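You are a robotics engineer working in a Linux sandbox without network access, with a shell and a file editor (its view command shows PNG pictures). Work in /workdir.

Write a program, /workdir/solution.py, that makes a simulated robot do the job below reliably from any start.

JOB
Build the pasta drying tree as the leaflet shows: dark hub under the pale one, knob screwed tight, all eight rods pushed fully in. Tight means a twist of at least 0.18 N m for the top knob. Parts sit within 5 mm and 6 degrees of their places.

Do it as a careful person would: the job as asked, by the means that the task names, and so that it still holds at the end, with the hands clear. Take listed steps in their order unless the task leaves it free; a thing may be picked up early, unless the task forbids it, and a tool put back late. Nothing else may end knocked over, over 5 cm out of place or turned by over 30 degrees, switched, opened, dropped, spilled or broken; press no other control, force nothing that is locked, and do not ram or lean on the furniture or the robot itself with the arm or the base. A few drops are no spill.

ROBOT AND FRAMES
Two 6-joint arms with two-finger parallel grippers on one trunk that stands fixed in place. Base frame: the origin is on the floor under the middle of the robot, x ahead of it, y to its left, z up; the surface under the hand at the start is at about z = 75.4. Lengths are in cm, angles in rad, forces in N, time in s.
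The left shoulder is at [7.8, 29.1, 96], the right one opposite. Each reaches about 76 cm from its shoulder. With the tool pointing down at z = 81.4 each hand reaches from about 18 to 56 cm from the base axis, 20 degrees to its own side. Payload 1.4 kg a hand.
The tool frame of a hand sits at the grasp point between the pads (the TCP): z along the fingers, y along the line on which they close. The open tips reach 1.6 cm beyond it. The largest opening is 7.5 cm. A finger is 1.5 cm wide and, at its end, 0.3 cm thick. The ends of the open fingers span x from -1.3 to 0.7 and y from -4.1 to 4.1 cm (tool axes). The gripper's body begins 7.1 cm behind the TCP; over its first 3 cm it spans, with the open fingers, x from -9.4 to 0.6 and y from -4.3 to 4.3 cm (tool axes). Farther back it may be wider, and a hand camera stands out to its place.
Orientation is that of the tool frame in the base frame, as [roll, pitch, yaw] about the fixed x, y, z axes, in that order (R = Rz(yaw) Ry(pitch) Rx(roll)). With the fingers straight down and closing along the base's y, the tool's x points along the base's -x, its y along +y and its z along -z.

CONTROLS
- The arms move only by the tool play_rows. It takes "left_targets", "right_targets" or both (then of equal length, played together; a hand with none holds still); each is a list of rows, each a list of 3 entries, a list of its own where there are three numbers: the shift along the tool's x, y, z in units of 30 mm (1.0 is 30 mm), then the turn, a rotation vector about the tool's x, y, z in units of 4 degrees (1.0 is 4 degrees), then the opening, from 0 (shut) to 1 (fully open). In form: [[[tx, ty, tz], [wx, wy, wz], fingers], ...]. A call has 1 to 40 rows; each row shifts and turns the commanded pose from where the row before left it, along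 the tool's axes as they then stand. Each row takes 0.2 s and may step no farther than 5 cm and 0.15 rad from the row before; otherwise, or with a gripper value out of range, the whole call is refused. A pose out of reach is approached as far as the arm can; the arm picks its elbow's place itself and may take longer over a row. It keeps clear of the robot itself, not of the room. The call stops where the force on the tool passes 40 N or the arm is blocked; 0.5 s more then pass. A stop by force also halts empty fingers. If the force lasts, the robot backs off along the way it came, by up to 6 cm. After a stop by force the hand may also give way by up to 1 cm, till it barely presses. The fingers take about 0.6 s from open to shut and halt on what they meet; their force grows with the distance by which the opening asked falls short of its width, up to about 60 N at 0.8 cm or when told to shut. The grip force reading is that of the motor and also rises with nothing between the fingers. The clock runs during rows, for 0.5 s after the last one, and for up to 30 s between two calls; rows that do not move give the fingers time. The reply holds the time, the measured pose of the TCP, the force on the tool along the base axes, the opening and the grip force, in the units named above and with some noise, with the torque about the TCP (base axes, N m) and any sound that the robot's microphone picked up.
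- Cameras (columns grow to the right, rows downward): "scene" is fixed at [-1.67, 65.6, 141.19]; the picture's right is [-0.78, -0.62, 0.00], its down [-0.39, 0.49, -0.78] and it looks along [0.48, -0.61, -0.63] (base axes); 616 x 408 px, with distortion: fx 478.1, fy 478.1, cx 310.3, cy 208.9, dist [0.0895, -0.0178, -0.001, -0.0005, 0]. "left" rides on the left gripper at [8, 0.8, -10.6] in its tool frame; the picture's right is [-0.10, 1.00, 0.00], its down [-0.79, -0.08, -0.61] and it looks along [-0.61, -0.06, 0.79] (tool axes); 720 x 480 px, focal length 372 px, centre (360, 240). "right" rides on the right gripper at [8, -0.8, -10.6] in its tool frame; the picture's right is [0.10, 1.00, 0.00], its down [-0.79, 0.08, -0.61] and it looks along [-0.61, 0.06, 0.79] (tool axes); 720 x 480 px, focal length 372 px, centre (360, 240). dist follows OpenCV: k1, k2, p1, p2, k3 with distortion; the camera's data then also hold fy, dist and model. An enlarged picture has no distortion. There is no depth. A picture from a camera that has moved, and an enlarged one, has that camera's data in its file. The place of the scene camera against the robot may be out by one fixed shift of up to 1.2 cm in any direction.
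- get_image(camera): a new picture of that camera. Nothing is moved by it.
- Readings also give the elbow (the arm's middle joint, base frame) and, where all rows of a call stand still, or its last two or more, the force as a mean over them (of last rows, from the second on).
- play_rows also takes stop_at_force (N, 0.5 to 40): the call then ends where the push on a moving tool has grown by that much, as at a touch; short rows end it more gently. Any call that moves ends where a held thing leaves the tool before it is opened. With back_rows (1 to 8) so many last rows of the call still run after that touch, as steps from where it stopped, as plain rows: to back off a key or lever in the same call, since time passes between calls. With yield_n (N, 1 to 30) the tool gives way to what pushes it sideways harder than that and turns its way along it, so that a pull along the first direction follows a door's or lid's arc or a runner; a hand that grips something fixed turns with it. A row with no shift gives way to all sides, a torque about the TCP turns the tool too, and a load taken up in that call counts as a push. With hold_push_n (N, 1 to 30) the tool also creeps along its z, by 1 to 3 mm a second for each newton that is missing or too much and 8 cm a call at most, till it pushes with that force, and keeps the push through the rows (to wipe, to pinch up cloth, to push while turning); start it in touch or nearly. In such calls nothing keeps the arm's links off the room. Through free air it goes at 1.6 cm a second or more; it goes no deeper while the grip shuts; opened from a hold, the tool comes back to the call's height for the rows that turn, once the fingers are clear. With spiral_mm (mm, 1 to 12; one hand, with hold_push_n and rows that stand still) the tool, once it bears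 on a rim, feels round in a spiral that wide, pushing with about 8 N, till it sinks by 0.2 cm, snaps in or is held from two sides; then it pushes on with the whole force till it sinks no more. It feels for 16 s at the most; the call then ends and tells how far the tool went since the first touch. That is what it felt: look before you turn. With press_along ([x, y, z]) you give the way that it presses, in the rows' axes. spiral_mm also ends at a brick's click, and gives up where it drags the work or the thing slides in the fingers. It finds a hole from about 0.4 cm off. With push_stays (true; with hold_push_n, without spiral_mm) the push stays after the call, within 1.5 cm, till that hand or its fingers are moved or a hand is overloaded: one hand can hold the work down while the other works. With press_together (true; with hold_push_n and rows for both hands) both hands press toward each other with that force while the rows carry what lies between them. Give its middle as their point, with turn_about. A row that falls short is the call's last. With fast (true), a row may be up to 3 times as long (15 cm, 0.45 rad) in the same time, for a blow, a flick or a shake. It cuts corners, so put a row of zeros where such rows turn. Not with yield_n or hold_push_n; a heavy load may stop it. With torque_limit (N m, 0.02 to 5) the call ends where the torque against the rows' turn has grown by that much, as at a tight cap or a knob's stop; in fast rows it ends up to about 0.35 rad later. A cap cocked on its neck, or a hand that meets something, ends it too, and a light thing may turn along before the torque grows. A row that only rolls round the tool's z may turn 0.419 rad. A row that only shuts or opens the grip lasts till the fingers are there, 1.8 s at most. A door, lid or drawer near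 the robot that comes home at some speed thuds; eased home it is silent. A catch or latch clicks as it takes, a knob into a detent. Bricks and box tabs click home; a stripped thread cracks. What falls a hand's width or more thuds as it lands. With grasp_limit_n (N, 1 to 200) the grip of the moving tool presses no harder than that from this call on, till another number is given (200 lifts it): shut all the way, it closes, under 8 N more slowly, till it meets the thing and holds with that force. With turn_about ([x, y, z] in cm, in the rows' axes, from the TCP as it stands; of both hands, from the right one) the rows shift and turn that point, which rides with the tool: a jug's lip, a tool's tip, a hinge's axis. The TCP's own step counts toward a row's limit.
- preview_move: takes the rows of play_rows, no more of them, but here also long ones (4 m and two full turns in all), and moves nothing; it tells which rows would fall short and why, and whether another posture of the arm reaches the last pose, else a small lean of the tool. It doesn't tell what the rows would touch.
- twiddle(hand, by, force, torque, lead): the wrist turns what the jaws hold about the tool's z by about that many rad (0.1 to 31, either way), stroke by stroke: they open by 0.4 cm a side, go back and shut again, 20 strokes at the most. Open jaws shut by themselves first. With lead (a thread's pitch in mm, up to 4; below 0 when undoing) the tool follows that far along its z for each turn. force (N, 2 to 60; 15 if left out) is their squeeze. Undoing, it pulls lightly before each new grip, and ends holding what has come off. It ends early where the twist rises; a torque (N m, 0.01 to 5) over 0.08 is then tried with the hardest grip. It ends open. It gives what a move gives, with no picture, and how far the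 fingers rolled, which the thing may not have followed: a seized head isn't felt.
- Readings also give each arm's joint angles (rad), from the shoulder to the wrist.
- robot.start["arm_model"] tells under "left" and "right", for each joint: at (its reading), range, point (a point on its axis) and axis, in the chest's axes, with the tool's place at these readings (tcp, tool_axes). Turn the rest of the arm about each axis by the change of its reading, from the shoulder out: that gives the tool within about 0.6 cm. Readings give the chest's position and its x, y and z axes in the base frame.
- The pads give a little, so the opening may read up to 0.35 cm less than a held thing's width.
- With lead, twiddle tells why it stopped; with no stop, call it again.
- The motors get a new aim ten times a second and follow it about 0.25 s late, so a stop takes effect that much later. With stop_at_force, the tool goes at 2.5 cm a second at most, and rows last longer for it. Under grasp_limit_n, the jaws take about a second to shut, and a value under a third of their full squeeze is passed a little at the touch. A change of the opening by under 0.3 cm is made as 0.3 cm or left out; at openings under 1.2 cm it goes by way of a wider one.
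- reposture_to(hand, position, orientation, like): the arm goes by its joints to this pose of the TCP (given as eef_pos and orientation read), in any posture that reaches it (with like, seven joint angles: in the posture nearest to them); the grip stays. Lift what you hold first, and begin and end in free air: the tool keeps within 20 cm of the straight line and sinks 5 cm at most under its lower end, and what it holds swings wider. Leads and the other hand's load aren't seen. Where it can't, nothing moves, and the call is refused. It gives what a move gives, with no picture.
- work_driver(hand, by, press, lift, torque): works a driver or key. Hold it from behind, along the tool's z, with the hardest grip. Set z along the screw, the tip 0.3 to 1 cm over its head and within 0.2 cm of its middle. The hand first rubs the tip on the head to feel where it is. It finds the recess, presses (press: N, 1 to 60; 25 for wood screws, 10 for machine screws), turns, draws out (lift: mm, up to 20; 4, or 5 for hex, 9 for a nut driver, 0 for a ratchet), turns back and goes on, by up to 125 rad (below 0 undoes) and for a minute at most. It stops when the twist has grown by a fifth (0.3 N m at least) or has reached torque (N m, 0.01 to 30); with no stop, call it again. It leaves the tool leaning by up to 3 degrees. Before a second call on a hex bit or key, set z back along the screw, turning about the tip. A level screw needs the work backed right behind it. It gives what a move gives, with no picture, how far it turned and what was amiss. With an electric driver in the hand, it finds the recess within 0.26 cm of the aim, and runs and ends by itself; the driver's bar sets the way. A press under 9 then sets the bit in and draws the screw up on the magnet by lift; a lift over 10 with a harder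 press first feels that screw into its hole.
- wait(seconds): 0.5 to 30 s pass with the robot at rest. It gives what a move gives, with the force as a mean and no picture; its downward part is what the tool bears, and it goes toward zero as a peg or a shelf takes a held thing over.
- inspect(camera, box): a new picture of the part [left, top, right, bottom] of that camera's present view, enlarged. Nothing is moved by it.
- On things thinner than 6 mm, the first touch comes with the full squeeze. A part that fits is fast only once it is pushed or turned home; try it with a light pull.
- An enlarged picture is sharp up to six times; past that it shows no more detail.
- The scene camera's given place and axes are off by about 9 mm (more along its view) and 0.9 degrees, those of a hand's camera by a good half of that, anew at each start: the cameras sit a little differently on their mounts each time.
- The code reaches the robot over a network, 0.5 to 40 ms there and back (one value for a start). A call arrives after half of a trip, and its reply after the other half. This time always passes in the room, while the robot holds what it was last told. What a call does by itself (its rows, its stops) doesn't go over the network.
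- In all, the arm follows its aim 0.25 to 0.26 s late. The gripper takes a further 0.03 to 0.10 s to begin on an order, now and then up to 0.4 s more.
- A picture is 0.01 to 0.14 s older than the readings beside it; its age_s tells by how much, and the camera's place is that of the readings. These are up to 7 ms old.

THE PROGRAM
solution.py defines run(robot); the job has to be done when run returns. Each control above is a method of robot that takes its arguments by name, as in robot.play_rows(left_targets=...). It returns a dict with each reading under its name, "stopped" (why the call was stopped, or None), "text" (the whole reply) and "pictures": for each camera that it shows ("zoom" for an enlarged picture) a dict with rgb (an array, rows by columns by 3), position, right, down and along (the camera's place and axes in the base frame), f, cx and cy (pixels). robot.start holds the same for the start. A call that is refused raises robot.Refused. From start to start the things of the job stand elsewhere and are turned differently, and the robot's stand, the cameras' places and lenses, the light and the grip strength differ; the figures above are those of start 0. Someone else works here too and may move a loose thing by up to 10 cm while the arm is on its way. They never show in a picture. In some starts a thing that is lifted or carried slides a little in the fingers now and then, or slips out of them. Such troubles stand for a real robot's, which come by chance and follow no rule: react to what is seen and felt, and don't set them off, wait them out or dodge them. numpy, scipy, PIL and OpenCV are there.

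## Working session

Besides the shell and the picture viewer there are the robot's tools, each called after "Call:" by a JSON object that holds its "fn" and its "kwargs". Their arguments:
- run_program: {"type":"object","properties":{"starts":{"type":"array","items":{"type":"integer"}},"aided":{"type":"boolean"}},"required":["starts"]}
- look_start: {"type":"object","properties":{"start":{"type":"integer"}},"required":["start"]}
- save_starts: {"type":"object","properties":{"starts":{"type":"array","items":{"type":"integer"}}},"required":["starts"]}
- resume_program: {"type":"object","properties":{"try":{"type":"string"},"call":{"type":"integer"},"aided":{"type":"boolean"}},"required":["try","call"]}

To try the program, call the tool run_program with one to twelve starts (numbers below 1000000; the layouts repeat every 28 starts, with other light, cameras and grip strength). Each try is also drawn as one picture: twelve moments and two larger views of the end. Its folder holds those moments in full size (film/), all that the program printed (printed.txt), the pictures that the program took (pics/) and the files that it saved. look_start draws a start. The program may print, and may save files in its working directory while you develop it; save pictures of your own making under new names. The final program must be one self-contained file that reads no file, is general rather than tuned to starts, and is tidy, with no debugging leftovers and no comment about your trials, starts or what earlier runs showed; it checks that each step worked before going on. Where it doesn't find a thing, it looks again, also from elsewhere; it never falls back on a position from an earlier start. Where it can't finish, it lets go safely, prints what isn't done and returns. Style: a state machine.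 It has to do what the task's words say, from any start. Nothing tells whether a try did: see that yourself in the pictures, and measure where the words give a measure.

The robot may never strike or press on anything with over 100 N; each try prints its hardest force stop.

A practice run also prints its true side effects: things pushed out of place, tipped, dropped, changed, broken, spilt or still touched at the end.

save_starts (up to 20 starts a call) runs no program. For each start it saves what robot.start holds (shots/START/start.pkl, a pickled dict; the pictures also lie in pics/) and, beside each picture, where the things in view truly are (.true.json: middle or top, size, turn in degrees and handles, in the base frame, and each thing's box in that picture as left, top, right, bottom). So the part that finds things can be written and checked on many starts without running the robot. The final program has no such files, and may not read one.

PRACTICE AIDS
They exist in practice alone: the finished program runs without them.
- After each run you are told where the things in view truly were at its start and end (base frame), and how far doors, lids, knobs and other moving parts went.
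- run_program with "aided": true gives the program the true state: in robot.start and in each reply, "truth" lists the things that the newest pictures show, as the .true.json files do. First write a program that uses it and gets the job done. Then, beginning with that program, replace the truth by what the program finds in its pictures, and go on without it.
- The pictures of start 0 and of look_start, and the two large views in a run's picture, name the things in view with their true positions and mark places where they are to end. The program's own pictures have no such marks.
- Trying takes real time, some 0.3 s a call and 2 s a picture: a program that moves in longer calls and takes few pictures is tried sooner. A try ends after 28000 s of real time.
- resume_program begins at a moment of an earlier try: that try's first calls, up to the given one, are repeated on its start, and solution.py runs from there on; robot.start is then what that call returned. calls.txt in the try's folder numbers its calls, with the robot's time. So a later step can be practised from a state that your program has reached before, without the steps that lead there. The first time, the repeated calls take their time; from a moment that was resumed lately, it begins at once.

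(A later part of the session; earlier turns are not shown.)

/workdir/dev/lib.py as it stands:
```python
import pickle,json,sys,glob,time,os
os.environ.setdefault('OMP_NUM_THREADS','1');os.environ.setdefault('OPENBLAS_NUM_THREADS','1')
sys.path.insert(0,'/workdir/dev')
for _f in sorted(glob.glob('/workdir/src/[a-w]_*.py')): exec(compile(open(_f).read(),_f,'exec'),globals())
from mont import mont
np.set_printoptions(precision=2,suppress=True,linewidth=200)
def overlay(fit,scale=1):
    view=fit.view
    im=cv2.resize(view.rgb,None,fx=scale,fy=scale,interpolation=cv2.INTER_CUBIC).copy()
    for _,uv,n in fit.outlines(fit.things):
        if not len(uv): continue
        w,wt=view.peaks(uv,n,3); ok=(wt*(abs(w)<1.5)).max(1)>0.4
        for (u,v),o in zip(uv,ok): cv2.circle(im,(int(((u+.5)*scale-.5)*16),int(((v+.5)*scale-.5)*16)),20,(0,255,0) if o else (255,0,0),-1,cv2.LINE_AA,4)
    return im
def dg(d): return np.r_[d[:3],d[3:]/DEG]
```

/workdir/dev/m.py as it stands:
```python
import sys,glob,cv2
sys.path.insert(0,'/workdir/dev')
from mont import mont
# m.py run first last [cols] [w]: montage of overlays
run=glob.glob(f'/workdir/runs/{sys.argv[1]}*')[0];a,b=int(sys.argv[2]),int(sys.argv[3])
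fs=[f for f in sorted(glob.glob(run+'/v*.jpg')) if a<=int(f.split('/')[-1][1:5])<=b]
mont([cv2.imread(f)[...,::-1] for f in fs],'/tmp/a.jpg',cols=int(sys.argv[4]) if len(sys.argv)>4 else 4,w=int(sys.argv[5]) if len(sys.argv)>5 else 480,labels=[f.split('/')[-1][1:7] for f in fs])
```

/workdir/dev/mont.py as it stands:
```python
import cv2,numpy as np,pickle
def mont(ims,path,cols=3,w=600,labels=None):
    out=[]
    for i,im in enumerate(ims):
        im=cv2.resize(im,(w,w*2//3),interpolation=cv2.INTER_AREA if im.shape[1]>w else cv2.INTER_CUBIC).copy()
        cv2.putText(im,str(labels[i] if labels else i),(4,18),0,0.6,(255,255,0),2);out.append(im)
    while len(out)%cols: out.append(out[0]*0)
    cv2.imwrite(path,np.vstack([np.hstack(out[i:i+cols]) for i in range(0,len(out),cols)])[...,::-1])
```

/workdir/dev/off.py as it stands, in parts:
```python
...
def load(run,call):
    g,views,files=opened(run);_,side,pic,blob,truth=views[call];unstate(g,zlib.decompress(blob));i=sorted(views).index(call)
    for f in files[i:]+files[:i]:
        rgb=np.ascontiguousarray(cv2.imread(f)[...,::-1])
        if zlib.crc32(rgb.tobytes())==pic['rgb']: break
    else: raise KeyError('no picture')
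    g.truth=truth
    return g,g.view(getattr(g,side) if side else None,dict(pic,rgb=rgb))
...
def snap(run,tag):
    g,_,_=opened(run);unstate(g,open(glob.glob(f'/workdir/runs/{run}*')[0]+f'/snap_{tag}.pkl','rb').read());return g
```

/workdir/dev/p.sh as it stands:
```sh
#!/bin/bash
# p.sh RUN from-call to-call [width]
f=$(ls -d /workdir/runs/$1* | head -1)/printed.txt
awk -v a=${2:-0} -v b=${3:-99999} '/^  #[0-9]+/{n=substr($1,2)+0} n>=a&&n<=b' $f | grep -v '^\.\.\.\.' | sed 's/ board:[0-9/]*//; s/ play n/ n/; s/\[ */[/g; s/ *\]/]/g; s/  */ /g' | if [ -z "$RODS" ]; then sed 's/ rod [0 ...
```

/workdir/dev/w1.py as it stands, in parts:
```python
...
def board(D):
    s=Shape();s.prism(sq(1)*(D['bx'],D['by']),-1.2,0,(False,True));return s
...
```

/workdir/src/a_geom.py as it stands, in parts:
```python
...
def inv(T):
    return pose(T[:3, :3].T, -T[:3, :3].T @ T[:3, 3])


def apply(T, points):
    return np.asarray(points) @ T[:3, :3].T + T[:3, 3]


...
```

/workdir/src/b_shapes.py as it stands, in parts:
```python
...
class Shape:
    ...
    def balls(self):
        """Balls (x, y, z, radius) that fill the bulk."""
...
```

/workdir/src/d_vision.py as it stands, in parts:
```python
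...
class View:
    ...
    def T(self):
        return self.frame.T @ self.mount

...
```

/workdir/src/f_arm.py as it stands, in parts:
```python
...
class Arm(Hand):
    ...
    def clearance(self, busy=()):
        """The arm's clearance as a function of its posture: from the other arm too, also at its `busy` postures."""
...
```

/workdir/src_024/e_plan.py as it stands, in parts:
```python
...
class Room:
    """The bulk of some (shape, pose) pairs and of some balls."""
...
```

```bash
cd /workdir && dev/p.sh 025_start82 76 100 190 | grep -v "^GRASP"; dev/p.sh 025_start60 110 175 150 | grep -v "wait\|repo\|^REGRIP" | head -70
```

```text
 #76 t142.4 L n5 p[37.2 2.82 100.92] F[-0.3 0.9 3.9] M[0.05 0.02 0.01] g5.54 60 
 #77 t143.1 L n1 p[37.35 2.76 101.2] F[-1.5 3.3 -3.] M[-0.07 -0.07 0.] g5.54 60 
> feed err[-0.07 -0.02 0.2 -0.5 0.09 -0.05] T:post[38.0,3.0,92.0]y-91t0 dark[38.1,3.0,100.9]y-91t1 base[38.0,3.0,78.9]y-90t0
 #78 t143.8 L n1 p[37.35 2.77 101.38] F[-1.6 2.3 -2.2] M[-0.04 -0.05 0.05] g5.54 60 
 #79 t144.7 L n1 p[37.39 2.7 101.44] F[-0.3 2.4 -2.] M[0.03 0.02 0.01] g7.49 0 
 #80 t146.2 L n5 p[34.54 2.73 104.81] F[-1.9 6.5 -5.7] M[-0.1 0.03 -0.17] g7.49 0 
 #81 t149.9 L n15 p[31.15 3.11 104.04] F[-0.4 -5.2 3.3] M[0.02 0.03 0.08] g7.49 0 
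 #82 look left f707 hand[0.03 -0.04 -0.03 0.03 0. 0.25] post:88/96 dark hub:167/184 | post[-0.04 -0.06 0. 0.35 0.58 -0.02] dark hub[0.18 -0.19 -0.11 0.33 0.6 -0.15]
> seen_in_seat dark hub True h 0.09+-0.05 T:post[38.0,3.0,92.0]y-91t0 dark[38.0,3.0,100.7]y-91t0 base[38.0,3.0,78.9]y-90t0
the dark hub is in its place
== LOCATE pale hub call 82 t150 wall 357
== GRASP pale hub call 82 t150 wall 357
 #83 t151.1 L n1 p[31.09 3.08 103.99] F[0.1 -1.4 1.6] M[0.04 0. 0.03] g7.49 0 
 #84 t156.0 L n21 p[43. 35.08 81.41] F[3.5 -0.9 0.] M[0.02 0.03 0.06] g7.49 0 
 #85 look left f372 hand[-0.09 -0.16 -0.02 0.22 -0.1 -0.28] pale hub:93/114 | pale hub[-0.02 0.21 -0.07 0.41 0.06 0.03]
 #86 t157.6 L n17 p[45.77 35.41 78.25] F[1.3 0.5 0.] M[0.02 -0.05 0.04] g7.49 0 stopped in row 5 (left hand): the force on the tool passed its limit at 40 N (the readings are from after the 
!! TROUBLE GRASP a move was cut short: stopped in row 5 (left hand): the force on the tool passed its limit at 40 N (the readings are from after the stop); the commanded pose is now the meas
== RECOVER pale hub call 86 t158 wall 367 T:post[38.0,3.0,92.0]y-91t0 dark[38.0,3.0,100.7]y-91t0 pale[47.0,35.5,78.0]y-90t0 knob[25.8,-36.5,77.6]y-113t30 base[38.0,3.0,78.9]y-90t0
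 #87 t159.1 L wait n0 p[45.76 35.38 78.24] F[-0.1 0.4 -0.3] M[0.02 -0.03 0.] g7.49 0 {'seconds': 1.0} stops so far: 1, the hardest at 40 N
 #87 t159.1 R wait n0 p[34.76 -11.59 110.34] F[-0.6 0.8 0.1] M[-0.01 0.02 0.] g3.7 0 {'seconds': 1.0} stops so far: 1, the hardest at 40 N
 #88 t159.9 L repo n0 p[45.77 35.38 78.25] F[0.2 -0.5 -0.9] M[0.02 -0.03 0.05] g7.49 0 stops so far: 1, the hardest at 40 N
 #89 t161.4 L n5 p[42.83 35.4 81.45] F[3.8 -0.1 -1.7] M[0.01 -0.08 0.08] g7.49 0 stops so far: 1, the hardest at 40 N
 #90 t162.1 R repo n0 p[34.77 -11.61 110.34] F[-0.5 0.4 -0.7] M[0. 0.01 -0.02] g3.7 0 stops so far: 1, the hardest at 40 N
 #91 t165.1 L n12 p[26.55 30.61 100.64] F[0.5 0.7 -1.2] M[0. -0.02 0.01] g7.49 0 stops so far: 1, the hardest at 40 N
 #92 t168.4 R n14 p[26.85 -31.38 100.76] F[0.9 1.8 0.5] M[0. -0.04 0.02] g3.7 0 stops so far: 1, the hardest at 40 N
 #93 look left f909 hand[0.04 -0.12 0.01 0.36 0.04 -0.05] base:165/175 post:54/55 | base[0.21 -0.05 -0.15 0.01 -0.35 0.06]
== LOCATE pale hub call 93 t168 wall 380
== GRASP pale hub call 93 t168 wall 380
 #94 t169.7 L n1 p[26.53 30.5 100.63] F[0.8 0.3 -1.] M[-0.01 0. -0.02] g7.49 0 stops so far: 1, the hardest at 40 N
 #95 t172.4 L n11 p[43.37 35.17 81.91] F[0.7 -1.1 1.7] M[-0.02 0.09 0.04] g7.49 0 stops so far: 1, the hardest at 40 N
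 #96 look left f372 hand[-0.08 -0.04 -0.01 0.08 -0.12 -0.15] pale hub:101/119 | pale hub[-0.06 0.05 -0.07 0.16 0.14 -0.09]
 #97 t176.5 L n17 p[46.11 35.27 78.46] F[1.3 0.4 0.2] M[-0.03 0.04 0.03] g7.49 0 stops so far: 1, the hardest at 40 N
 #98 t178.0 L n1 p[46.1 35.28 78.46] F[-1.1 -0.3 -0.7] M[0.01 -0.08 0.02] g5.54 60 {'grasp_limit_n': 200} stops so far: 1, the hardest at 40 N
> take pale hub left z[0.63 0.01 -0.78]
 #99 t179.1 L n3 p[46.13 35.3 80.49] F[0.3 -0.5 -1.8] M[0. -0.07 0.] g5.54 60 stops so far: 1, the hardest at 40 N
== PRESENT pale hub call 99 t179 wall 396
 #100 look left f372 hand[0.02 -0.08 0.02 0.12 0.03 0.02] pale hub:141/163 | pale hub[-0.06 0.04 0. -0.12 -0.06 0.07]
 #110 t207.4 L n1 p[36.74 -1.61 104.12] F[0.3 -0.2 0.8] M[-0.01 -0.02 -0.01] g7.45 0 
 #111 t209.0 L n5 p[34.63 0.55 107.34] F[0.2 0.1 -2.2] M[-0.04 -0.05 -0.01] g7.45 0 
 #112 t213.2 L n18 p[25.76 30.74 100.7] F[-0.6 0.4 -3.] M[-0.04 -0.11 -0.08] g7.45 0 
 #113 t215.1 R n4 p[32.63 -7.05 106.7] F[3.8 0.3 4.5] M[-0.07 0.14 0.07] g3.72 0 
 #114 look right f821 hand[-0.02 0.02 -0.01 -0.04 -0.03 0.02] post:17/19 dark hub:126/133 pale hub:140/149 | post[0.04 -0.04 -0.03 -0.12 0.02 0.03] pa
> seen_in_seat pale hub True h -0.02+-0.04 T:post[38.0,-2.0,92.0]y-90t0 pale[38.0,-2.0,103.5]y-136t0 base[38.0,-2.0,78.9]y-90t0
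the pale hub is in its place
== LOCATE knob call 114 t215 wall 479
 #115 t220.5 R n22 p[53.14 -25.87 86.27] F[4.3 1.5 1.] M[-0.01 0.02 0.02] g3.72 0 
 #116 look right f372 hand[-0.02 0.09 0.03 -0.11 -0.04 -0.07] knob:8/40 | 
 #117 look right f814 hand[0.07 0.14 -0.31 -0.22 0.01 -0.05] knob:97/105 | knob[0.31 -0.18 0.13 0.12 -0.02 -0.21]
> spot knob True [55.11 -25.65 76.99] z[1. 0. 0.]
== GRASP knob call 117 t220 wall 490
 #118 t224.1 R n1 p[53. -25.65 86.53] F[-4.2 0.7 -0.8] M[0.04 -0.02 0.05] g5.09 0 
 #119 t226.6 R n10 p[52.84 -25.88 81.2] F[2.7 0.1 -0.1] M[0.04 0.04 0.03] g5.09 0 
 #120 look right f372 hand[0.01 0.11 -0.03 -0.1 -0. 0.12] knob:48/53 | knob[0.02 -0.06 0.17 0.4 -0.11 -0.15]
 #121 t230.8 R n17 p[55.02 -25.68 77.39] F[0. 0. 0.1] M[0.01 0. 0.01] g5.09 0 
 #122 t231.7 R n1 p[55.01 -25.68 77.38] F[2.4 -0.7 0.1] M[-0.02 0.08 -0.02] g3.08 60 {'grasp_limit_n': 200} 
> take knob right z[0.5 -0.01 -0.87]
 #123 t232.8 R n3 p[55.11 -25.75 79.24] F[6.9 0.5 -3.5] M[-0.04 -0.04 -0.1] g3.08 60 
== PRESENT knob call 123 t233 wall 507
 #124 look right f372 hand[0.03 0.13 0.08 -0.09 0.03 -0.21] knob:45/54 | knob[-0.23 -0.06 -0.28 -0.33 -2.4 -0.01]
== REGRIP knob call 124 t233 wall 508
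!! TROUBLE REGRIP no grip gets the knob to its place
== RECOVER knob call 124 t233 wall 509 T:post[38.0,-2.0,92.0]y-90t0 dark[38.0,-2.0,100.7]y-90t0 pale[38.0,-2.0,103.5]y-136t0 knob[56.1,-25.6,78.8]y-90
 #128 t238.0 L n1 p[25.95 30.88 100.54] F[0.2 -1.6 1.5] M[-0.01 0.05 0.03] g7.45 0 
 #129 look left f814 hand[-0. -0.16 -0.05 0.3 -0.17 -0.15] base:133/146 post:23/23 | base[-0.07 0.21 -0.27 0.34 0.16 -0.16]
== PRESENT knob call 129 t238 wall 521
 #130 look right f372 hand[-0.05 -0.02 -0.03 0. -0.08 0.01] knob:44/54 | knob[-0.04 -0. -0.04 -0.09 -0.57 -0.]
== REGRIP knob call 130 t238 wall 523
!! TROUBLE REGRIP no grip gets the knob to its place
== RECOVER knob call 130 t238 wall 525 T:post[38.0,-2.0,92.0]y-90t0 dark[38.0,-2.0,100.7]y-90t0 pale[38.0,-2.0,103.5]y-136t0 knob[56.0,-25.6,78.8]y-90
 #134 t243.6 L n1 p[25.87 30.67 100.58] F[-0.1 1.3 -1.] M[-0.01 -0.06 -0.01] g7.45 0 
 #135 look left f814 hand[0. 0.03 -0. -0.09 -0.05 -0.08] base:133/147 post:22/22 | base[-0.09 -0.08 0.02 -0.05 0.05 -0.23]
== PRESENT knob call 135 t244 wall 538
 #136 look right f372 hand[-0.01 -0.01 -0.01 0.01 -0.02 0.] knob:47/54 | knob[-0.03 -0. -0.03 0.05 -0.42 -0.01]
== REGRIP knob call 136 t244 wall 540
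!! TROUBLE REGRIP no grip gets the knob to its place
== RECOVER knob call 136 t244 wall 541 T:post[38.0,-2.0,92.0]y-90t0 dark[38.0,-2.0,100.7]y-90t0 pale[38.0,-2.0,103.5]y-136t0 knob[56.0,-25.6,78.8]y-90
 #140 t249.1 L n1 p[25.87 30.73 100.59] F[0.2 -1.1 -0.5] M[-0.02 0.02 0.1] g7.45 0 
 #141 look left f818 hand[0.01 -0.01 0. -0. -0.02 -0.01] base:138/150 post:25/25 | base[0. 0.03 0. 0. 0.02 0.27]
== REGRIP knob call 141 t249 wall 553
!! TROUBLE REGRIP no grip gets the knob to its place
== RECOVER knob call 141 t249 wall 554 T:post[38.0,-2.0,92.0]y-90t0 dark[38.0,-2.0,100.7]y-90t0 pale[38.0,-2.0,103.5]y-136t0 knob[56.0,-25.6,78.8]y-90
 #145 t254.4 L n1 p[25.85 30.81 100.58] F[-3. 0.8 -3.] M[-0.06 -0.09 -0.06] g7.45 0 
 #146 look left f818 hand[0.01 0.01 0. -0.02 -0. -0.01] base:135/147 post:22/22 | base[-0.02 -0.01 0.02 -0.02 0. -0.4]
== PRESENT knob call 146 t254 wall 569
 #147 look right f372 hand[-0.01 -0. -0. 0.01 -0.01 0.] knob:45/54 | knob[-0. -0. -0. -0.04 -0.06 -0.]
== REGRIP knob call 147 t254 wall 571
 #148 t259.9 R n18 p[30.04 -18.2 80.28] F[2.4 0.5 -1.3] M[0.01 -0.02 -0.05] g3.08 60 
 #149 look right f372 hand[0.04 -0.15 -0.06 0.24 -0.14 0.03] base:65/74 knob:52/57 | knob[0.01 -0. 0.05 -0.28 3.13 0.02]
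 #150 t263.9 R n16 p[30.07 -18.02 78.7] F[0.1 -0.2 0.3] M[0.03 0.02 -0.01] g3.08 60 
 #151 t265.1 R n3 p[30.13 -18.06 78.43] F[-4.7 -1.1 6.1] M[-0.11 0.05 0.01] g3.08 60 
 #152 t265.8 R n1 p[30.12 -18.06 78.49] F[1.1 0.3 -0.1] M[-0.01 -0.02 0.01] g3.08 59 
 #153 t266.8 R n1 p[30.13 -18.04 78.49] F[0.4 0.1 -0.1] M[-0.02 0.02 -0.02] g5.05 0 
 #154 t268.3 R n5 p[30.05 -20.18 82.43] F[3.7 1.2 -2.2] M[0.04 -0.03 -0.03] g5.05 0 
== LOCATE knob call 154 t268 wall 603
 #155 t271.3 R n12 p[29.24 -19.3 87.6] F[-5.4 -3.5 -1.1] M[0.1 -0.07 0.07] g5.05 0 
 #156 look right f372 hand[-0.11 -0.09 -0.03 0.14 -0.18 0.01] base:88/105 post:8/9 knob:39/49 | 
 #157 look right f712 hand[-0.03 0.01 -0.03 0.01 0.07 -0.] base:43/53 knob:74/83 | knob[0.05 -0.03 0. -0.01 -0.03 -0.06]
> spot knob True [30.18 -18.22 78.19] z[0.01 1. 0.]
== GRASP knob call 157 t271 wall 611
 #158 t273.7 R n1 p[29.41 -19.3 87.7] F[-0.4 -0.7 -0.4] M[0.07 -0.01 0.03] g5.05 0 
 #159 t276.6 R n11 p[30.06 -19.18 83.01] F[-6.6 -1.3 0.9] M[-0.02 -0.05 -0.04] g5.05 0 
 #160 look right f372 hand[-0.03 -0.03 -0.02 0.12 -0.09 -0.1] base:53/66 knob:55/57 | knob[0.06 0.05 0.04 0.41 0.17 0.14]
 #161 t280.8 R n17 p[30.14 -18.12 78.71] F[-0.7 -0.6 -0.3] M[0.04 0. 0.] g5.05 0 
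 #162 t282.2 R n1 p[30.14 -18.1 78.72] F[0.5 0.6 0.] M[-0.01 -0.01 0.] g3.08 60 {'grasp_limit_n': 200} 
> take knob right z[0. 0.21 -0.98]
 #163 t283.4 R n3 p[30.07 -18.11 80.74] F[0.6 0.6 -2.5] M[0.05 -0.03 0.03] g3.08 60 
== PRESENT knob call 163 t283 wall 627
```

```bash
cd /workdir/dev && sed -n 80,200p harness.py | cut -c1-220; cat > t32.py <<'E'
from off import *
L=pickle.load(open('/workdir/runs/025_start82/log.pkl','rb')) if os.path.exists('/workdir/runs/025_start82/log.pkl') else None
g=snap('025_start82',86);a=g.left
print('tilt',np.degrees(np.arccos(-a.T[2,2])),a.T[:3,3],'hub',g.hubs[1].T[:3,3],'board z',g.board.T[2,3])
B=a.balls(a.q)
for t in g.things:
    r=Room([(t.shape,t.T)]);c=[r.clearance(b[None]) for b in B];i=int(np.argmin(c))
    if c[i]<2: print(t.name,round(c[i],2),apply(inv(a.T),B[i,:3]))
print('mount',a.mount[:3,3])
if L:
    for l in L:
        if l['call']==86 and l['control']=='play_rows': print(l['reply']['text']);print(np.array([r[0]+r[1] for r in l['args']['left_targets']])[:7]*[3,3,3,4,4,4])
E
python3 t32.py; ./p.sh 025_start83 170 190 150 | grep -v "wait\|repo"; ls ../runs/025_start82/film | head -20
```

```text
def restore(cls,robot,run,tag):
    now=robot.start;robot.start=pickle.load(open(f'/workdir/runs/{run}/start.pkl','rb'));g=cls(robot);d=unstate(g,open(f'/workdir/runs/{run}/snap_{tag}.pkl','rb').read())
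    print('restored; clock',d['clock'],now['clock']);g.call('wait',seconds=0.5);return g
def run(robot):
    try: experiment(Tap(robot))
    except Exception: traceback.print_exc(file=sys.stdout)
    finally:
        pickle.dump(LOG,open('log.pkl','wb'));print('.'*2400);print('wall %.0f cpu %.0f calls %d'%(time.time()-T0,time.process_time(),CALLS[0]))
tilt 41.45457095013572 [45.77 35.41 78.25] hub [46.68 35.24 77.87] board z 76.45260173460747
board 0.26 [0.45 3.95 1.35]
pale hub 0.76 [-1.52 -3.99  0.5 ]
rod 3 1.7 [  8.6  -0.4 -11.4]
rod 4 1.13 [  8.6   0.4 -11.4]
mount [  7.38   1.35 -10.17]
clock: 157.6
left_eef_pos: [46.23, 35.98, 78.63]
left_orientation: [3.054, 0.745, 3.037]
left_ft_force: [1.3, 0.5, 0.0]
left_torque: [0.02, -0.05, 0.04]
left_finger_gap: 7.49
left_gripper_force: 0.0
left_joint angles: [-0.166, 0.436, 0.0, 2.337, -0.375, 1.475, -0.199]
left_elbow: [19.0, 32.19, 119.9]
right_eef_pos: [34.48, -11.32, 110.97]
right_orientation: [2.796, 1.194, -2.195]
right_ft_force: [0.6, 0.1, -0.2]
right_torque: [-0.01, -0.03, 0.02]
right_finger_gap: 3.7
right_gripper_force: 0.0
right_joint angles: [0.19, -0.251, 0.0, 1.901, 0.63, 0.562, -0.494]
right_elbow: [1.5, -30.89, 121.6]
left joints allow a turn about the tool's z of: [1.92, -2.269]
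chest position: [-0.0, 0.0, 96.01]
chest axes: [[1.0, 0.0, 0.0], [0.0, 1.0, 0.0], [0.0, 0.0, 1.0]]
stops so far: 1, the hardest at 40 N
stopped in row 5 (left hand): the force on the tool passed its limit at 40 N (the readings are from after the stop); the commanded pose is now the measured one
[[ 0.01  0.1   1.55 -0.56 -0.22  0.04]
 [-0.07  0.08  1.44 -0.05  0.    0.06]
 [ 0.27  0.11  1.73  0.53  0.76 -0.9 ]
 [ 0.    0.    0.    0.    0.    0.  ]
 [-0.6  -0.08 -0.52 -1.05 -1.37  1.73]
 [ 0.    0.    0.    0.    0.    0.  ]
 [ 0.5   0.04  0.42  0.86  1.12 -1.41]]
 #170 look right f1119 hand[0. 0.01 -0.08 -0. 0.08 -0.02] knob:91/95 | knob[0.08 0.01 0.08 0. -0.35 0.02]
> spot knob True [70.37 -12.41 76.74] z[1. 0. 0.01]
== GRASP knob call 170 t330 wall 688
 #171 t332.9 R n1 p[59.83 -14.98 90.29] F[0.5 -0.2 0.1] M[0.03 0.05 -0.01] g5.1 0 
 #172 t334.8 R n7 p[66.03 -13.39 81.04] F[2.3 0.4 1.3] M[-0.01 0.1 0.02] g5.1 0 
 #173 look right f372 hand[0.11 0.04 0.08 -0.12 -0.04 -0.17] knob:31/34 | knob[-0.09 -0.08 0.11 0.9 0.01 0.02]
 #174 t339.1 R n18 p[69.33 -12.54 77.71] F[-15.4 -4.4 1.1] M[0.02 -0.09 -0.01] g5.1 0 
 #175 t340.5 R n1 p[69.36 -12.63 77.72] F[-4.7 -1.1 0.1] M[0.02 -0.03 -0.04] g3.08 51 {'grasp_limit_n': 200} 
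> take knob right z[0.68 0.19 -0.71]
 #176 t341.7 R n3 p[69.16 -12.64 79.08] F[-1. 0.5 -1.4] M[0.02 0. 0.] g3.08 50 
== PRESENT knob call 176 t342 wall 704
 #177 look right f372 hand[0.11 -0.04 0.04 0.05 0.14 -0.01] knob:38/40 | knob[-0.17 -0.02 0.01 0.42 -0.62 0.]
== REGRIP knob call 177 t342 wall 705
 #178 t347.5 R n23 p[41.13 -3.21 80.94] F[3.6 1.4 0.1] M[-0.07 0.02 0.] g3.08 50 
 #179 look right f372 hand[0.14 0.06 -0.27 -0.1 0.46 -0.15] base:87/97 post:22/22 knob:36/39 | knob[-0. 0. 0. -0.02 -0.81 0.01]
 #180 t351.5 R n16 p[41.13 -3.07 79.34] F[-1.7 -0.2 0.] M[-0.02 -0.06 0.] g3.08 51 
 #181 t352.6 R n3 p[41.24 -2.97 78.89] F[2.8 -0.5 2.5] M[-0.07 0. 0.07] g3.08 51 
 #182 t353.4 R n1 p[41.23 -2.98 78.92] F[-0.2 -0.3 0.5] M[0.03 0.02 0.01] g3.08 51 
 #183 t354.3 R n1 p[41.26 -2.97 78.91] F[-1.1 -0.3 0.6] M[-0.04 0. -0.01] g5.08 0 
 #184 t355.8 R n5 p[42.62 -5.47 81.94] F[-2.9 0.2 -1.3] M[0.03 -0.01 -0.03] g5.08 0 
== LOCATE knob call 184 t356 wall 733
 #185 t359.4 R n15 p[39.94 -2.71 86.62] F[-1.5 -3.1 2.] M[-0.03 0.06 0.09] g5.08 0 
 #186 look right f372 hand[-0.07 -0.1 0.11 -0.22 -0.17 0.] base:76/97 post:3/4 knob:44/49 | 
 #187 look right f701 hand[-0.02 -0.02 -0.05 -0.04 0.09 -0.02] base:55/86 knob:79/82 | knob[0.07 -0.02 -0. -0.04 -0.02 -0.09]
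> spot knob True [40.93 -1.96 77.91] z[-0.5 0.86 0.]
== GRASP knob call 187 t359 wall 743
 #188 t363.1 R n1 p[40.1 -2.75 86.6] F[-1.4 -1.6 -0.7] M[0.03 0.04 0.06] g5.08 0 
 #189 t367.4 R n19 p[40.84 -1.87 83.11] F[-1.8 -3.3 -0.2] M[0.02 0.03 0.04] g5.08 0 
 #190 look right f372 hand[0.11 0.09 -0. -0.21 -0. -0.09] base:99/127 knob:50/53 | knob[0.02 0.05 0.13 -0.1 -0.02 -0.21]
00_0s.png
01_45s.png
02_99s.png
03_141s.png
04_220s.png
05_315s.png
06_486s.png
07_671s.png
08_831s.png
09_975s.png
10_1205s.png
11_1403s.png
```

```bash
cd /workdir && RODS=1 dev/p.sh 025_start73 549 600 230 | grep -v "wait\|repo\|^REGRIP" | sed 's/ rod [124-8]:[0-9/]*//g' | head -50; python3 dev/m.py 025_start73 550 570 3 600
```

```text
 #549 t994.2 L n1 p[30.88 6.74 111.45] F[-0.9 1.8 -2.9] M[-0.05 0.02 0.02] g2.88 0 
 #550 t1000.1 L n25 p[35.74 32.17 83.1] F[1. -0.1 0.5] M[-0.02 0.04 -0.06] g2.88 0 
 #551 look left f372 hand[0.21 0.01 -0.01 0.36 0.17 -0.39] base:15/17 rod 3:78/78 | rod 3[-0. -0.01 0.13 0.35 -0.15 0.36]
 #552 t1004.6 L n18 p[35.64 32.28 78.65] F[1.8 0.7 -0.6] M[-0.04 0.02 0.06] g2.88 0 
 #553 t1005.7 L n1 p[35.62 32.31 78.65] F[-1.7 0.8 1.1] M[0.05 0.02 -0.01] g0.86 54 {'grasp_limit_n': 200} 
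> take rod 3 left z[-0. 0.01 -1.]
 #554 t1006.9 L n3 p[35.54 32.35 80.62] F[0.2 -0.1 -1.5] M[0.07 -0.04 0.05] g0.86 54 
== PRESENT rod 3 call 554 t1007 wall 2456
 #555 look left f372 hand[-0.07 -0.08 -0. 0.11 -0.19 0.03] base:9/9 rod 3:51/51 | rod 3[-0.21 0.01 -0.01 0.1 1.35 -0.]
 #556 t1012.0 L n17 p[52.39 12.1 103.58] F[-8.7 -0.3 -2.8] M[0.08 0.01 0.07] g0.86 54 
 #557 look left f372 hand[0.02 0.1 -0. -0.18 0.06 -0.34] rod 3:50/51 | rod 3[0.45 -0.77 0.01 -0.57 -0.32 0.] pale hub(NO)[-0.09 -0.06 -0.01 -0.24 0.03 -0.13]
!! TROUBLE PRESENT the rod 3 has slid in the fingers
PRESENT: the rod 3 has slid in the fingers
== RECOVER rod 3 call 557 t1012 wall 2467 T:post[43.0,3.0,92.0]y-90t0 dark[43.0,3.0,100.7]y-90t0 rod[43.0,12.1,100.7]y90t75 rod[33.9,3.2,100.8]y-1t60 rod[53.2,12.6,103.3]y46t59 pale[43.0,3.0,103.5]y-135t0 rod[52.0,2.9,100.7]y-1t59
 #561 t1016.1 R n1 p[25.62 -31.45 100.4] F[0.4 -1.5 -2.1] M[-0.01 -0.06 0.02] g5.06 0 
 #562 look left f1489 hand[-0.01 0.01 0. -0.03 -0.02 -0.07] | base(NO)[0.01 -0.01 0. -0.06 -0.02 -0.04]
 #563 look right f907 hand[-0.06 0.03 -0.04 -0.08 -0.14 0.14] base:144/159 post:38/38 | base[0.05 0.18 -0.17 0.13 0.13 -0.29]
== PRESENT rod 3 call 563 t1016 wall 2476
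 #564 look left f372 hand[0.01 -0.01 -0.01 0.01 0.01 -0.04] rod 3:50/51 | rod 3[0.04 -0.07 0. -0.06 -0.07 -0.]
== REGRIP rod 3 call 564 t1016 wall 2478
 #565 t1027.2 L n19 p[37.39 27.99 81.43] F[-3.2 1.5 -1.9] M[0.05 -0.06 0.] g0.86 54 
 #566 look left f372 hand[0.08 0.12 0. -0.05 0.03 -0.38] base:20/22 rod 3:54/54 | rod 3[-0.84 -0.01 -0.02 0.04 0.42 -0.02]
 #567 t1031.3 L n16 p[37.27 28.11 78.95] F[-0.1 0. -0.5] M[0.04 0. 0.04] g0.86 53 
 #568 t1032.5 L n3 p[37.21 28.1 78.57] F[0.2 0.3 2.2] M[-0.03 0.04 -0.03] g0.86 54 
 #569 t1033.2 L n1 p[37.2 28.11 78.6] F[-0.5 0.5 0.] M[-0.02 0.01 0.] g0.86 54 
 #570 t1034.2 L n1 p[37.2 28.11 78.59] F[-0.6 0.4 -0.4] M[-0.01 0.03 -0.04] g2.85 0 
 #571 t1035.7 L n5 p[37.08 28.12 83.05] F[-4.3 0.2 -0.9] M[-0.01 -0.05 -0.01] g2.85 0 
== LOCATE rod 3 call 571 t1036 wall 2517
== GRASP rod 3 call 571 t1036 wall 2517
 #572 t1040.0 L n1 p[37.13 28.11 83.09] F[-0.3 0. -0.9] M[0. -0.07 0.] g2.85 0 
 #573 t1041.4 L n4 p[36.72 28.07 82.93] F[5.3 0.1 0.] M[0.03 0.09 -0.03] g2.85 0 
 #574 look left f372 hand[0.06 -0.07 0. 0.14 0.04 0.08] base:26/28 rod 3:74/74 | rod 3[-0.02 0.08 -0.03 -0. -0.03 0.13]
 #575 t1045.7 L n17 p[37.2 28.09 78.6] F[-0.7 0. 0.5] M[0.01 0.01 -0.02] g2.85 0 
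 #576 t1046.6 L n1 p[37.21 28.08 78.6] F[0.2 -1. 0.5] M[0.02 0. 0.] g0.86 54 {'grasp_limit_n': 200} 
> take rod 3 left z[0.1 -0. -0.99]
 #577 t1047.8 L n3 p[37.26 28.05 80.52] F[-0.2 1.3 -1.8] M[-0.01 -0.03 0.] g0.86 54 
== PRESENT rod 3 call 577 t1048 wall 2539
 #578 look left f372 hand[-0.02 -0. -0.02 0.01 -0.08 -0.03] base:21/22 rod 3:52/52 | rod 3[-0.09 -0. -0.11 0.22 0.52 0.]
 #579 t1055.3 L n28 p[52.33 12.3 103.35] F[4.2 -0.5 0.7] M[-0.06 0.03 0.06] g0.86 54 
 #580 look left f372 hand[0.02 0.08 -0.05 -0.17 0.09 -0.35] rod 3:48/50 | rod 3[0.34 -0.57 0.05 0.06 0.06 0.01] pale hub(NO)[-0.3 -0.07 -0.08 -0.22 -0.38 -0.54]
 #581 t1060.7 R n20 p[42.56 -0.73 112.03] F[-2.8 -2.5 -3.3] M[0.04 -0.07 -0.06] g5.06 0 
 #582 look right f805 hand[0.15 -0.04 -0. -0.09 0.17 -0.04] base:14/14 post:3/8 dark hub:85/90 pale hub:178/202 knob:77/97 rod 3:47/47 | pale hub[0.23 0. 0.07 -0.29 0.12 1.
 #583 t1065.7 L n16 p[49.9 10.42 103.68] F[0. -1.3 -0.6] M[-0.03 -0.07 0.] g0.86 54 
 #584 t1069.2 L n15 p[49.95 10.49 103.96] F[-1.1 -0.1 -1.1] M[-0.02 -0.06 -0.01] g0.86 54 
 #585 look left f372 hand[-0.34 -0.16 -0.01 0.49 -0.23 0.01] rod 3:50/51 | rod 3[0.02 -0.02 0.03 0.01 -0.02 0.01] pale hub(NO)[0.07 0.35 -0.14 0.17 -0.51 -0.18]
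 #586 look right f1019 hand[-0.04 0.01 0.02 0.03 0.02 -0.06] dark hub:41/42 pale hub:220/245 knob:95/118 rod 3:57/58 | rod 3[0.04 0.01 0. 0.06 0.2 0.01] pale hub[0.02 -0. -0.01 0.04 
> approach True doubt 0.062 err[-0.27 -0.05 2.77 -0.27 -0.14 -0.68] T:rod[51.0,10.9,103.7]y45t60 pale[43.0,3.0,103.5]y-135t0 base[43.0,3.0,78.9]y-90t0
== INSERT rod 3 call 586 t1069 wall 2585
 #587 t1072.7 L n5 p[49.73 10.48 103.75] F[3.5 -0.3 0.3] M[0.01 0.05 -0.01] g0.86 54 
 #588 t1074.3 L n5 p[49.5 10.08 103.81] F[-5.3 1.2 -3.1] M[-0.02 -0.15 0.01] g0.86 54 
```

View /tmp/a.jpg

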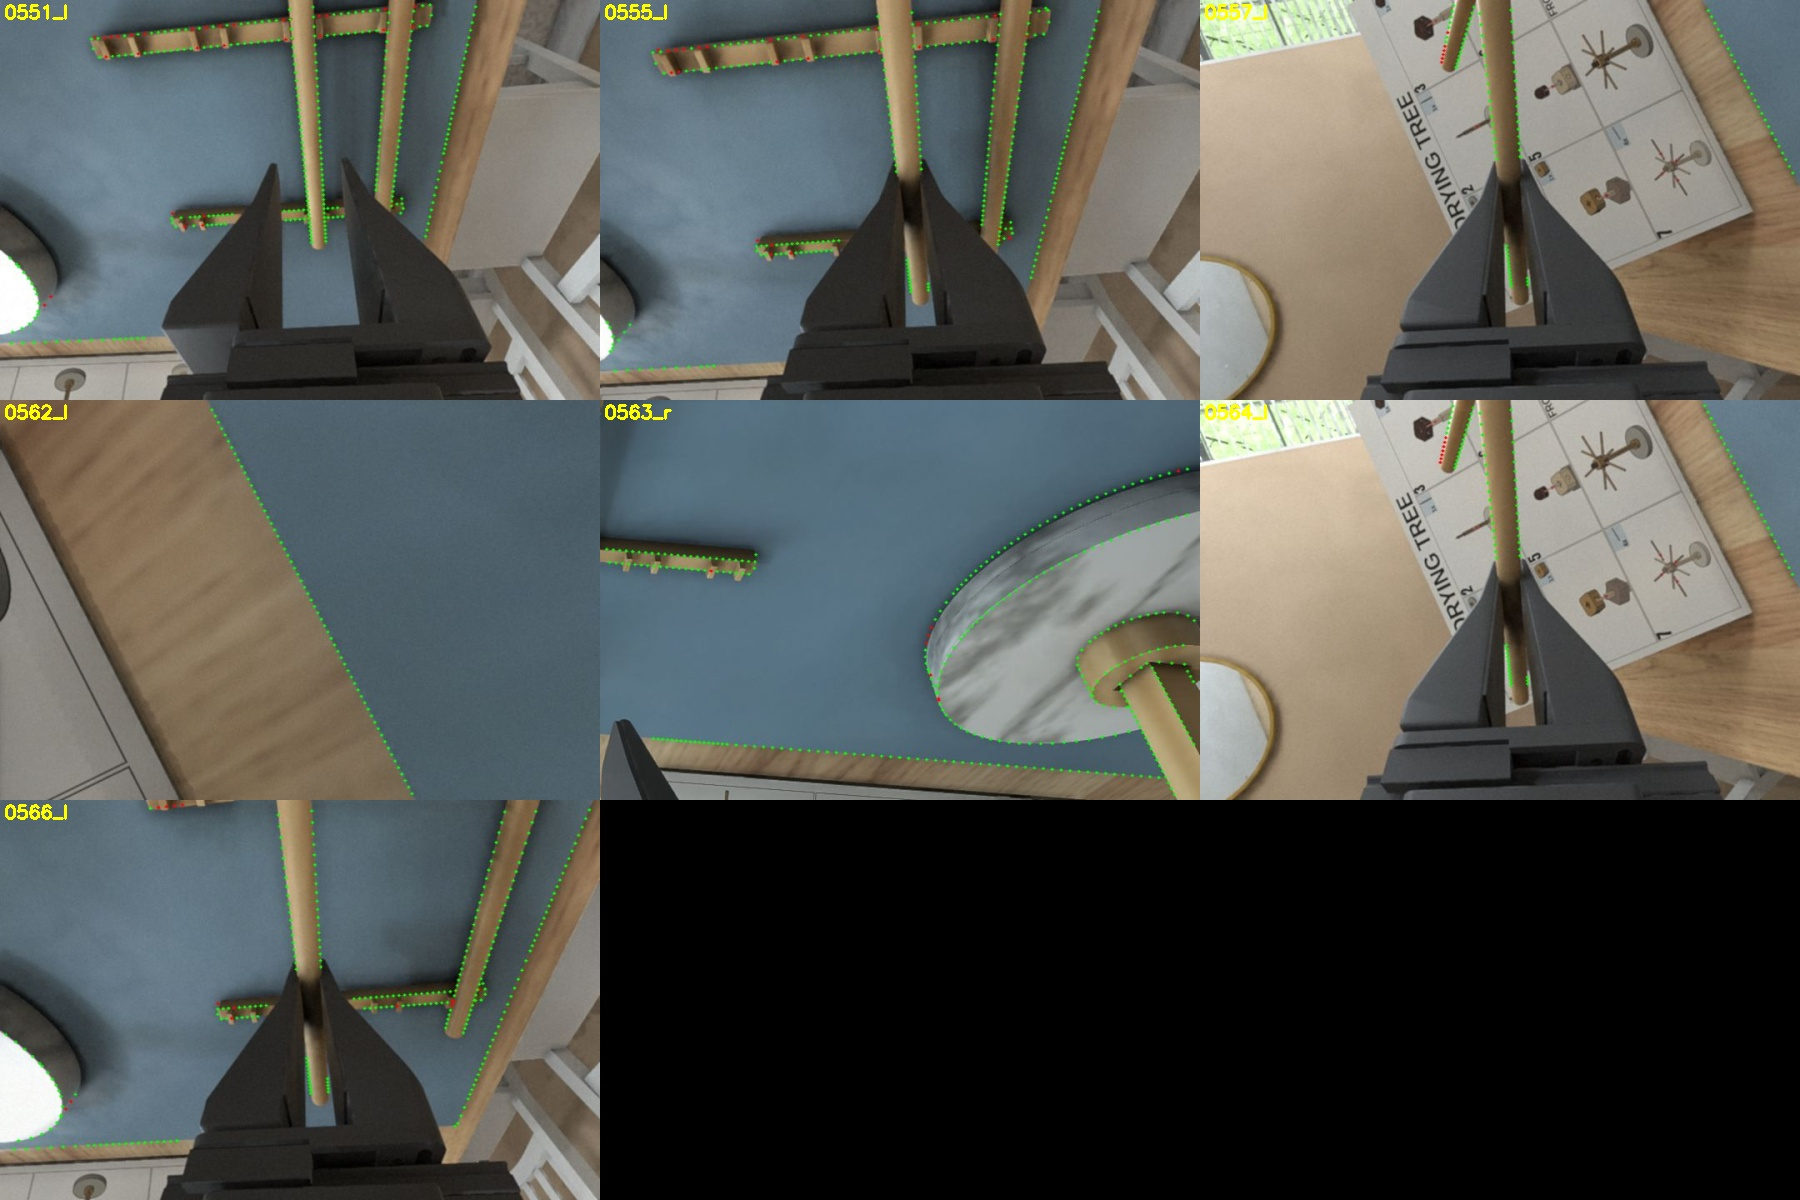

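```bash
cd /workdir && for d in runs/025_* runs/024_*; do grep -B1 "^> spot .* True" $d/printed.txt | grep -v "f372\|f549\|^--" | grep -A1 "look" | sed 's/\[ */[/g; s/ *\]/]/g; s/  */ /g' | awk '/look/{l=$0;next} /spot/{n=$3; if($4=="hub")n=n" hub"; if(match(l,n":[0-9]+/[0-9]+")) printf "%s ",substr(l,RSTART,RLENGTH)}'; echo; done; cat dev/ed.py; cat dev/sim.py | head -120
```

```text
base:254/274 knob:54/62 
base:259/272 knob:98/106 knob:82/89 
base:249/260 knob:97/105 knob:74/83 
base:248/262 pale hub:185/210 knob:84/93 
base:253/266 dark hub:132/226 dark hub:143/243 
base:263/270 
base:232/252 knob:63/69 
base:251/277 
base:237/259 knob:12/16 knob:81/90 
base:265/283 pale hub:201/235 knob:70/76 knob:69/79 knob:69/79 knob:91/95 knob:79/82 
base:257/278 knob:62/68 
base:251/265 dark hub:184/201 pale hub:206/228 knob:77/93 knob:70/73 
base:248/259 pale hub:188/210 knob:82/89 
base:272/293 pale hub:164/205 knob:76/82 
base:243/266 knob:55/63 
base:246/273 pale hub:143/165 pale hub:13/21 pale hub:16/23 pale hub:15/23 pale hub:14/22 pale hub:15/22 pale hub:15/23 pale hub:16/23 pale hub:12/20 pale hub:16/23 pale hub:15/23 pale hub:16/23 pale hub:16/21 pale hub:14/23 pale hub:14/23 pale hub:142/243 
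base:248/271 knob:55/84 knob:61/70 
base:270/277 pale hub:18/31 pale hub:19/32 pale hub:22/34 pale hub:126/209 pale hub:22/34 pale hub:19/32 pale hub:21/34 pale hub:19/32 pale hub:20/34 
def sub(f,a,b):
    f=f if '/' in f else __import__('glob').glob(f'/workdir/src/{f}_*.py')[0]
    s=open(f).read();assert a in s,(f,a);open(f,'w').write(s.replace(a,b,1))
def between(f,a,b,new):
    """replaces from the start of a up to (not including) b"""
    f=f if '/' in f else __import__('glob').glob(f'/workdir/src/{f}_*.py')[0]
    s=open(f).read();i=s.index(a);j=s.index(b,i+1) if b else len(s);open(f,'w').write(s[:i]+new+s[j:])
"""Offline dry run of the state machine: ideal arms, perfect pictures. sim.py LAYOUTS [seed] [first rod only...]"""
from lib import *
import traceback
true_mount=lambda side,p:camera_mount(side)
def desc(T):
    z=T[:3,2];az=math.atan2(z[1],z[0])/DEG;t=math.acos(-z[2])/DEG;r=rotvec(aim(az,t).T@T[:3,:3])[2]/DEG
    return f"az{az:.0f}t{t:.0f}r{r:.0f}"
class Bot:
    class Refused(Exception): pass
    def preview_move(s,**k): return dict(text='')
    def get_image(s,camera): return s.start
    def inspect(s,camera,box):
        p=dict(s.start['pictures'][camera]);p.pop('dist',None);k=p['rgb'].shape[1]/(box[2]-box[0])
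        p.update(f=p['f']*k,cx=(p['cx']-box[0])*k,cy=(p['cy']-box[1])*k);return dict(pictures=dict(zoom=p))
View.peaks=lambda s,uv,n,reach:(np.zeros((len(uv),1)),np.full((len(uv),1),.85))
def breaks(s,points,things):
    seen=minimum_filter1d(s.sees(points.reshape(-1,3),things,.35).reshape(points.shape[:2]),7).sum(0)>=3;return seen*(SLIPS==0)*1.,seen
View.breaks=breaks
VERB=os.environ.get('V')
class Dry(Job):
    def __init__(s,n,seed,yaw=0):
        b=Bot();b.start=pickle.load(open(f'/workdir/shots/{n}/start.pkl','rb'));s.TR={t['name']:t for f in glob.glob(f'/workdir/shots/{n}/pics/*.true.json') for t in json.load(open(f))['things']}
        super().__init__(b);s.reply=dict(s.reply);s.clock=0;s.pics=0;s.n=n;s.loaded=False;s.yaw=yaw;s.line='';s.worst=9
        r=np.random.default_rng(seed*100+n)
        if seed:
            for a in s.arms: s.belief.x[a.joints.start:a.joints.start+6]=r.normal(size=6)*np.array([1,1.7,2,2,2,3])*DEG
        s.TR.setdefault('marble base',dict(centre={24:(58,3,0),16:(53,8,0),27:(53,8,0)}.get(n)));bx,by,_=s.TR['marble base']['centre'];s.true_board=shift(bx-1,by,76.6);k=s.TR.get('top knob',dict(centre=[bx+5,by-14,78.2],tilt=0));t=k['tilt']
        R=np.eye(3) if t<5 else rx(t*DEG) if t<60 else ry(90*DEG)
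        s.places={s.base:pose(rz(yaw*DEG),(1,0,0)),s.post:STAND,s.hubs[0]:shift(10,23,1.4),s.hubs[1]:shift(10,32.5,1.4),s.knob:inv(s.true_board)@pose(R,k['centre']),**dict(zip(s.rods,NOTCHES))}
        s.solid=Room([(s.board.shape,s.true_board),(s.surroundings,s.true_board)]+[(p.shape,s.true_board@T) for p,T in s.places.items()])
    def call(s,control,**k): s.clock+=.5
    def play(s,commands,**o):
        commands=s.spaced(commands);n=max(map(len,commands.values()));s.clock+=.5+.2*n
        for i in range(n):
            for a,Q in commands.items():
                d=offset(fk(a.side,a.aimed),fk(a.side,Q[i]));assert norm(d[:3])<=5 and norm(d[3:])<=.15,('row',d)
                a.aimed=Q[i]
                if leeway(Q[i])<-.03: s.say(f'LIMIT{leeway(Q[i]):.2f}')
                if not s.board.known: s.worst=min(s.worst,s.solid.clearance(a.balls(Q[i])))
            c=space_between(*[read_balls(a.side,a.aimed) for a in s.arms])
            if c<-.9: s.say(f'SELF{c:.1f}')
        for a,Q in commands.items():
            if not s.loaded: a.bias*=0;a.turn_to(2*Q[-1]-a.command(Q[-1]))
            a.gap=a.opening*OPENING or (s.knob if a.held is None and s.arm or s.part is s.knob else s.part).kind.width-.1
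            s.reply[a.side+'_torque']=[0,0,.4*(s.turns>6)]
    def say(s,t):
        if not s.line.endswith(t): s.line+=' '+t
    def find_board(s,views):
        s.board.put(None,s.true_board,(2.5,2.5,.4),(.05,.05,3));s.say(f'clear{s.worst:.1f}')
        for p,T in s.places.items(): p.put(s.board,T,.05,.5*p.kind.turns)
        for v in views: s.examine(v)
        return True
    def spot(s,view,part,*a,**k):
        s.set_down(part,part.local);ok=s.examine(view,part)
        if not ok and a: s.say('UNSEEN '+part.name)
        return True
    def view(s,*a,**k): s.pics+=1;return super().view(*a,**k)
    def examine(s,view,*targets):
        f=Fit(s.belief,view,s.things);f.refine((1,));f.undo();f.commit()
        if VERB: print('     look',getattr(view.frame,'side','scene'),f'{view.f:.0f}',{t.name:n for t,n in f.sought.items() if t in targets})
        seen=[t for t in targets if f.sought.get(t,0)>=10]
        for t in seen: s.place_lengthwise(view,t)
        return seen
    def feed(s,arm,part,newtons,step,bottom,until=-.2):
        h=.7 if part.kind is ROD else KNOB_RISE*(part is s.knob);arm.slide(s.tool_for(part,h));s.clock+=part.depth/step*1.2+4
    def squeeze(s,arm,rod,socket):
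        arm.slide(s.tool_for(rod,0));s.loaded=True;s.say(f'push {arm.side[0]} {desc(arm.T)} z{apply(inv(rod.local),(0,0,0))[2]:.0f} hold {desc(s.other(arm).T)}')
        s.failures+=1;super().squeeze(arm,rod,socket);s.failures-=1;s.loaded=False;return 0
    def approach(s,arm,part,tol):
        ok=super().approach(arm,part,tol);s.say(f'd{norm(part.doubt()):.2f}'+('' if ok else '!'));return ok
    def take(s,arm,part,grip): super().take(arm,part,grip);s.say(f'take {arm.side[0]} {desc(arm.T)}')
    def lay_down(s,arm,stop): super().lay_down(arm,stop);s.say(f'LAY{stop.T[:2,3]}')
    def stroke(s,arm,grips):
        if s.turns==0: s.say(f'screw {arm.side[0]} {len(grips)} {desc(arm.T)}')
        return super().stroke(arm,grips)
    def seen_in_seat(s,part):
        p=s.pics;ok=super().seen_in_seat(part);s.say(f'seat{s.pics-p}'+(f' {part.doubt_of_height():.2f}' if ok else 'NO'));return ok
    def go_on(s,stop=None):
        state=State.SURVEY;t0=t1=time.process_time();bad=0
        while state is not State.DONE and state is not State.FINISH and bad<8:
            if stop and stop(s,state): return state
            try:
                was=state;state=getattr(s,state.name.lower())()
                if was is State.VERIFY and state is State.CHOOSE:
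                    d=s.part.home[:3,2];out(f' {s.part.name[:6]:6s}'+(f'{math.atan2(d[1],d[0])/DEG:5.0f}' if s.part.kind is ROD else '')+s.line+f' [{time.process_time()-t1:.0f}s]');s.line='';t1=time.process_time()
            except Trouble as e: s.say(f'TROUBLE({state.name}: {e})');s.failures+=1;s.retries+=1;bad+=1;state=State.RECOVER
        out(f'LAYOUT {s.n} {s.TR["marble base"]["centre"][:2]} {state.name} {s.line} troubles {bad} clock {s.clock:.0f} pics {s.pics} cpu {time.process_time()-t0:.0f}')
import builtins
out=functools.partial(builtins.print,flush=True)
import lib;lib.print=lambda *a:None;lib.true_mount=true_mount
if __name__=='__main__':
    for n in eval(sys.argv[1]):
        try: Dry(n,int(sys.argv[2]),float(os.environ.get('YAW',0))).go_on()
        except Exception: traceback.print_exc()
```

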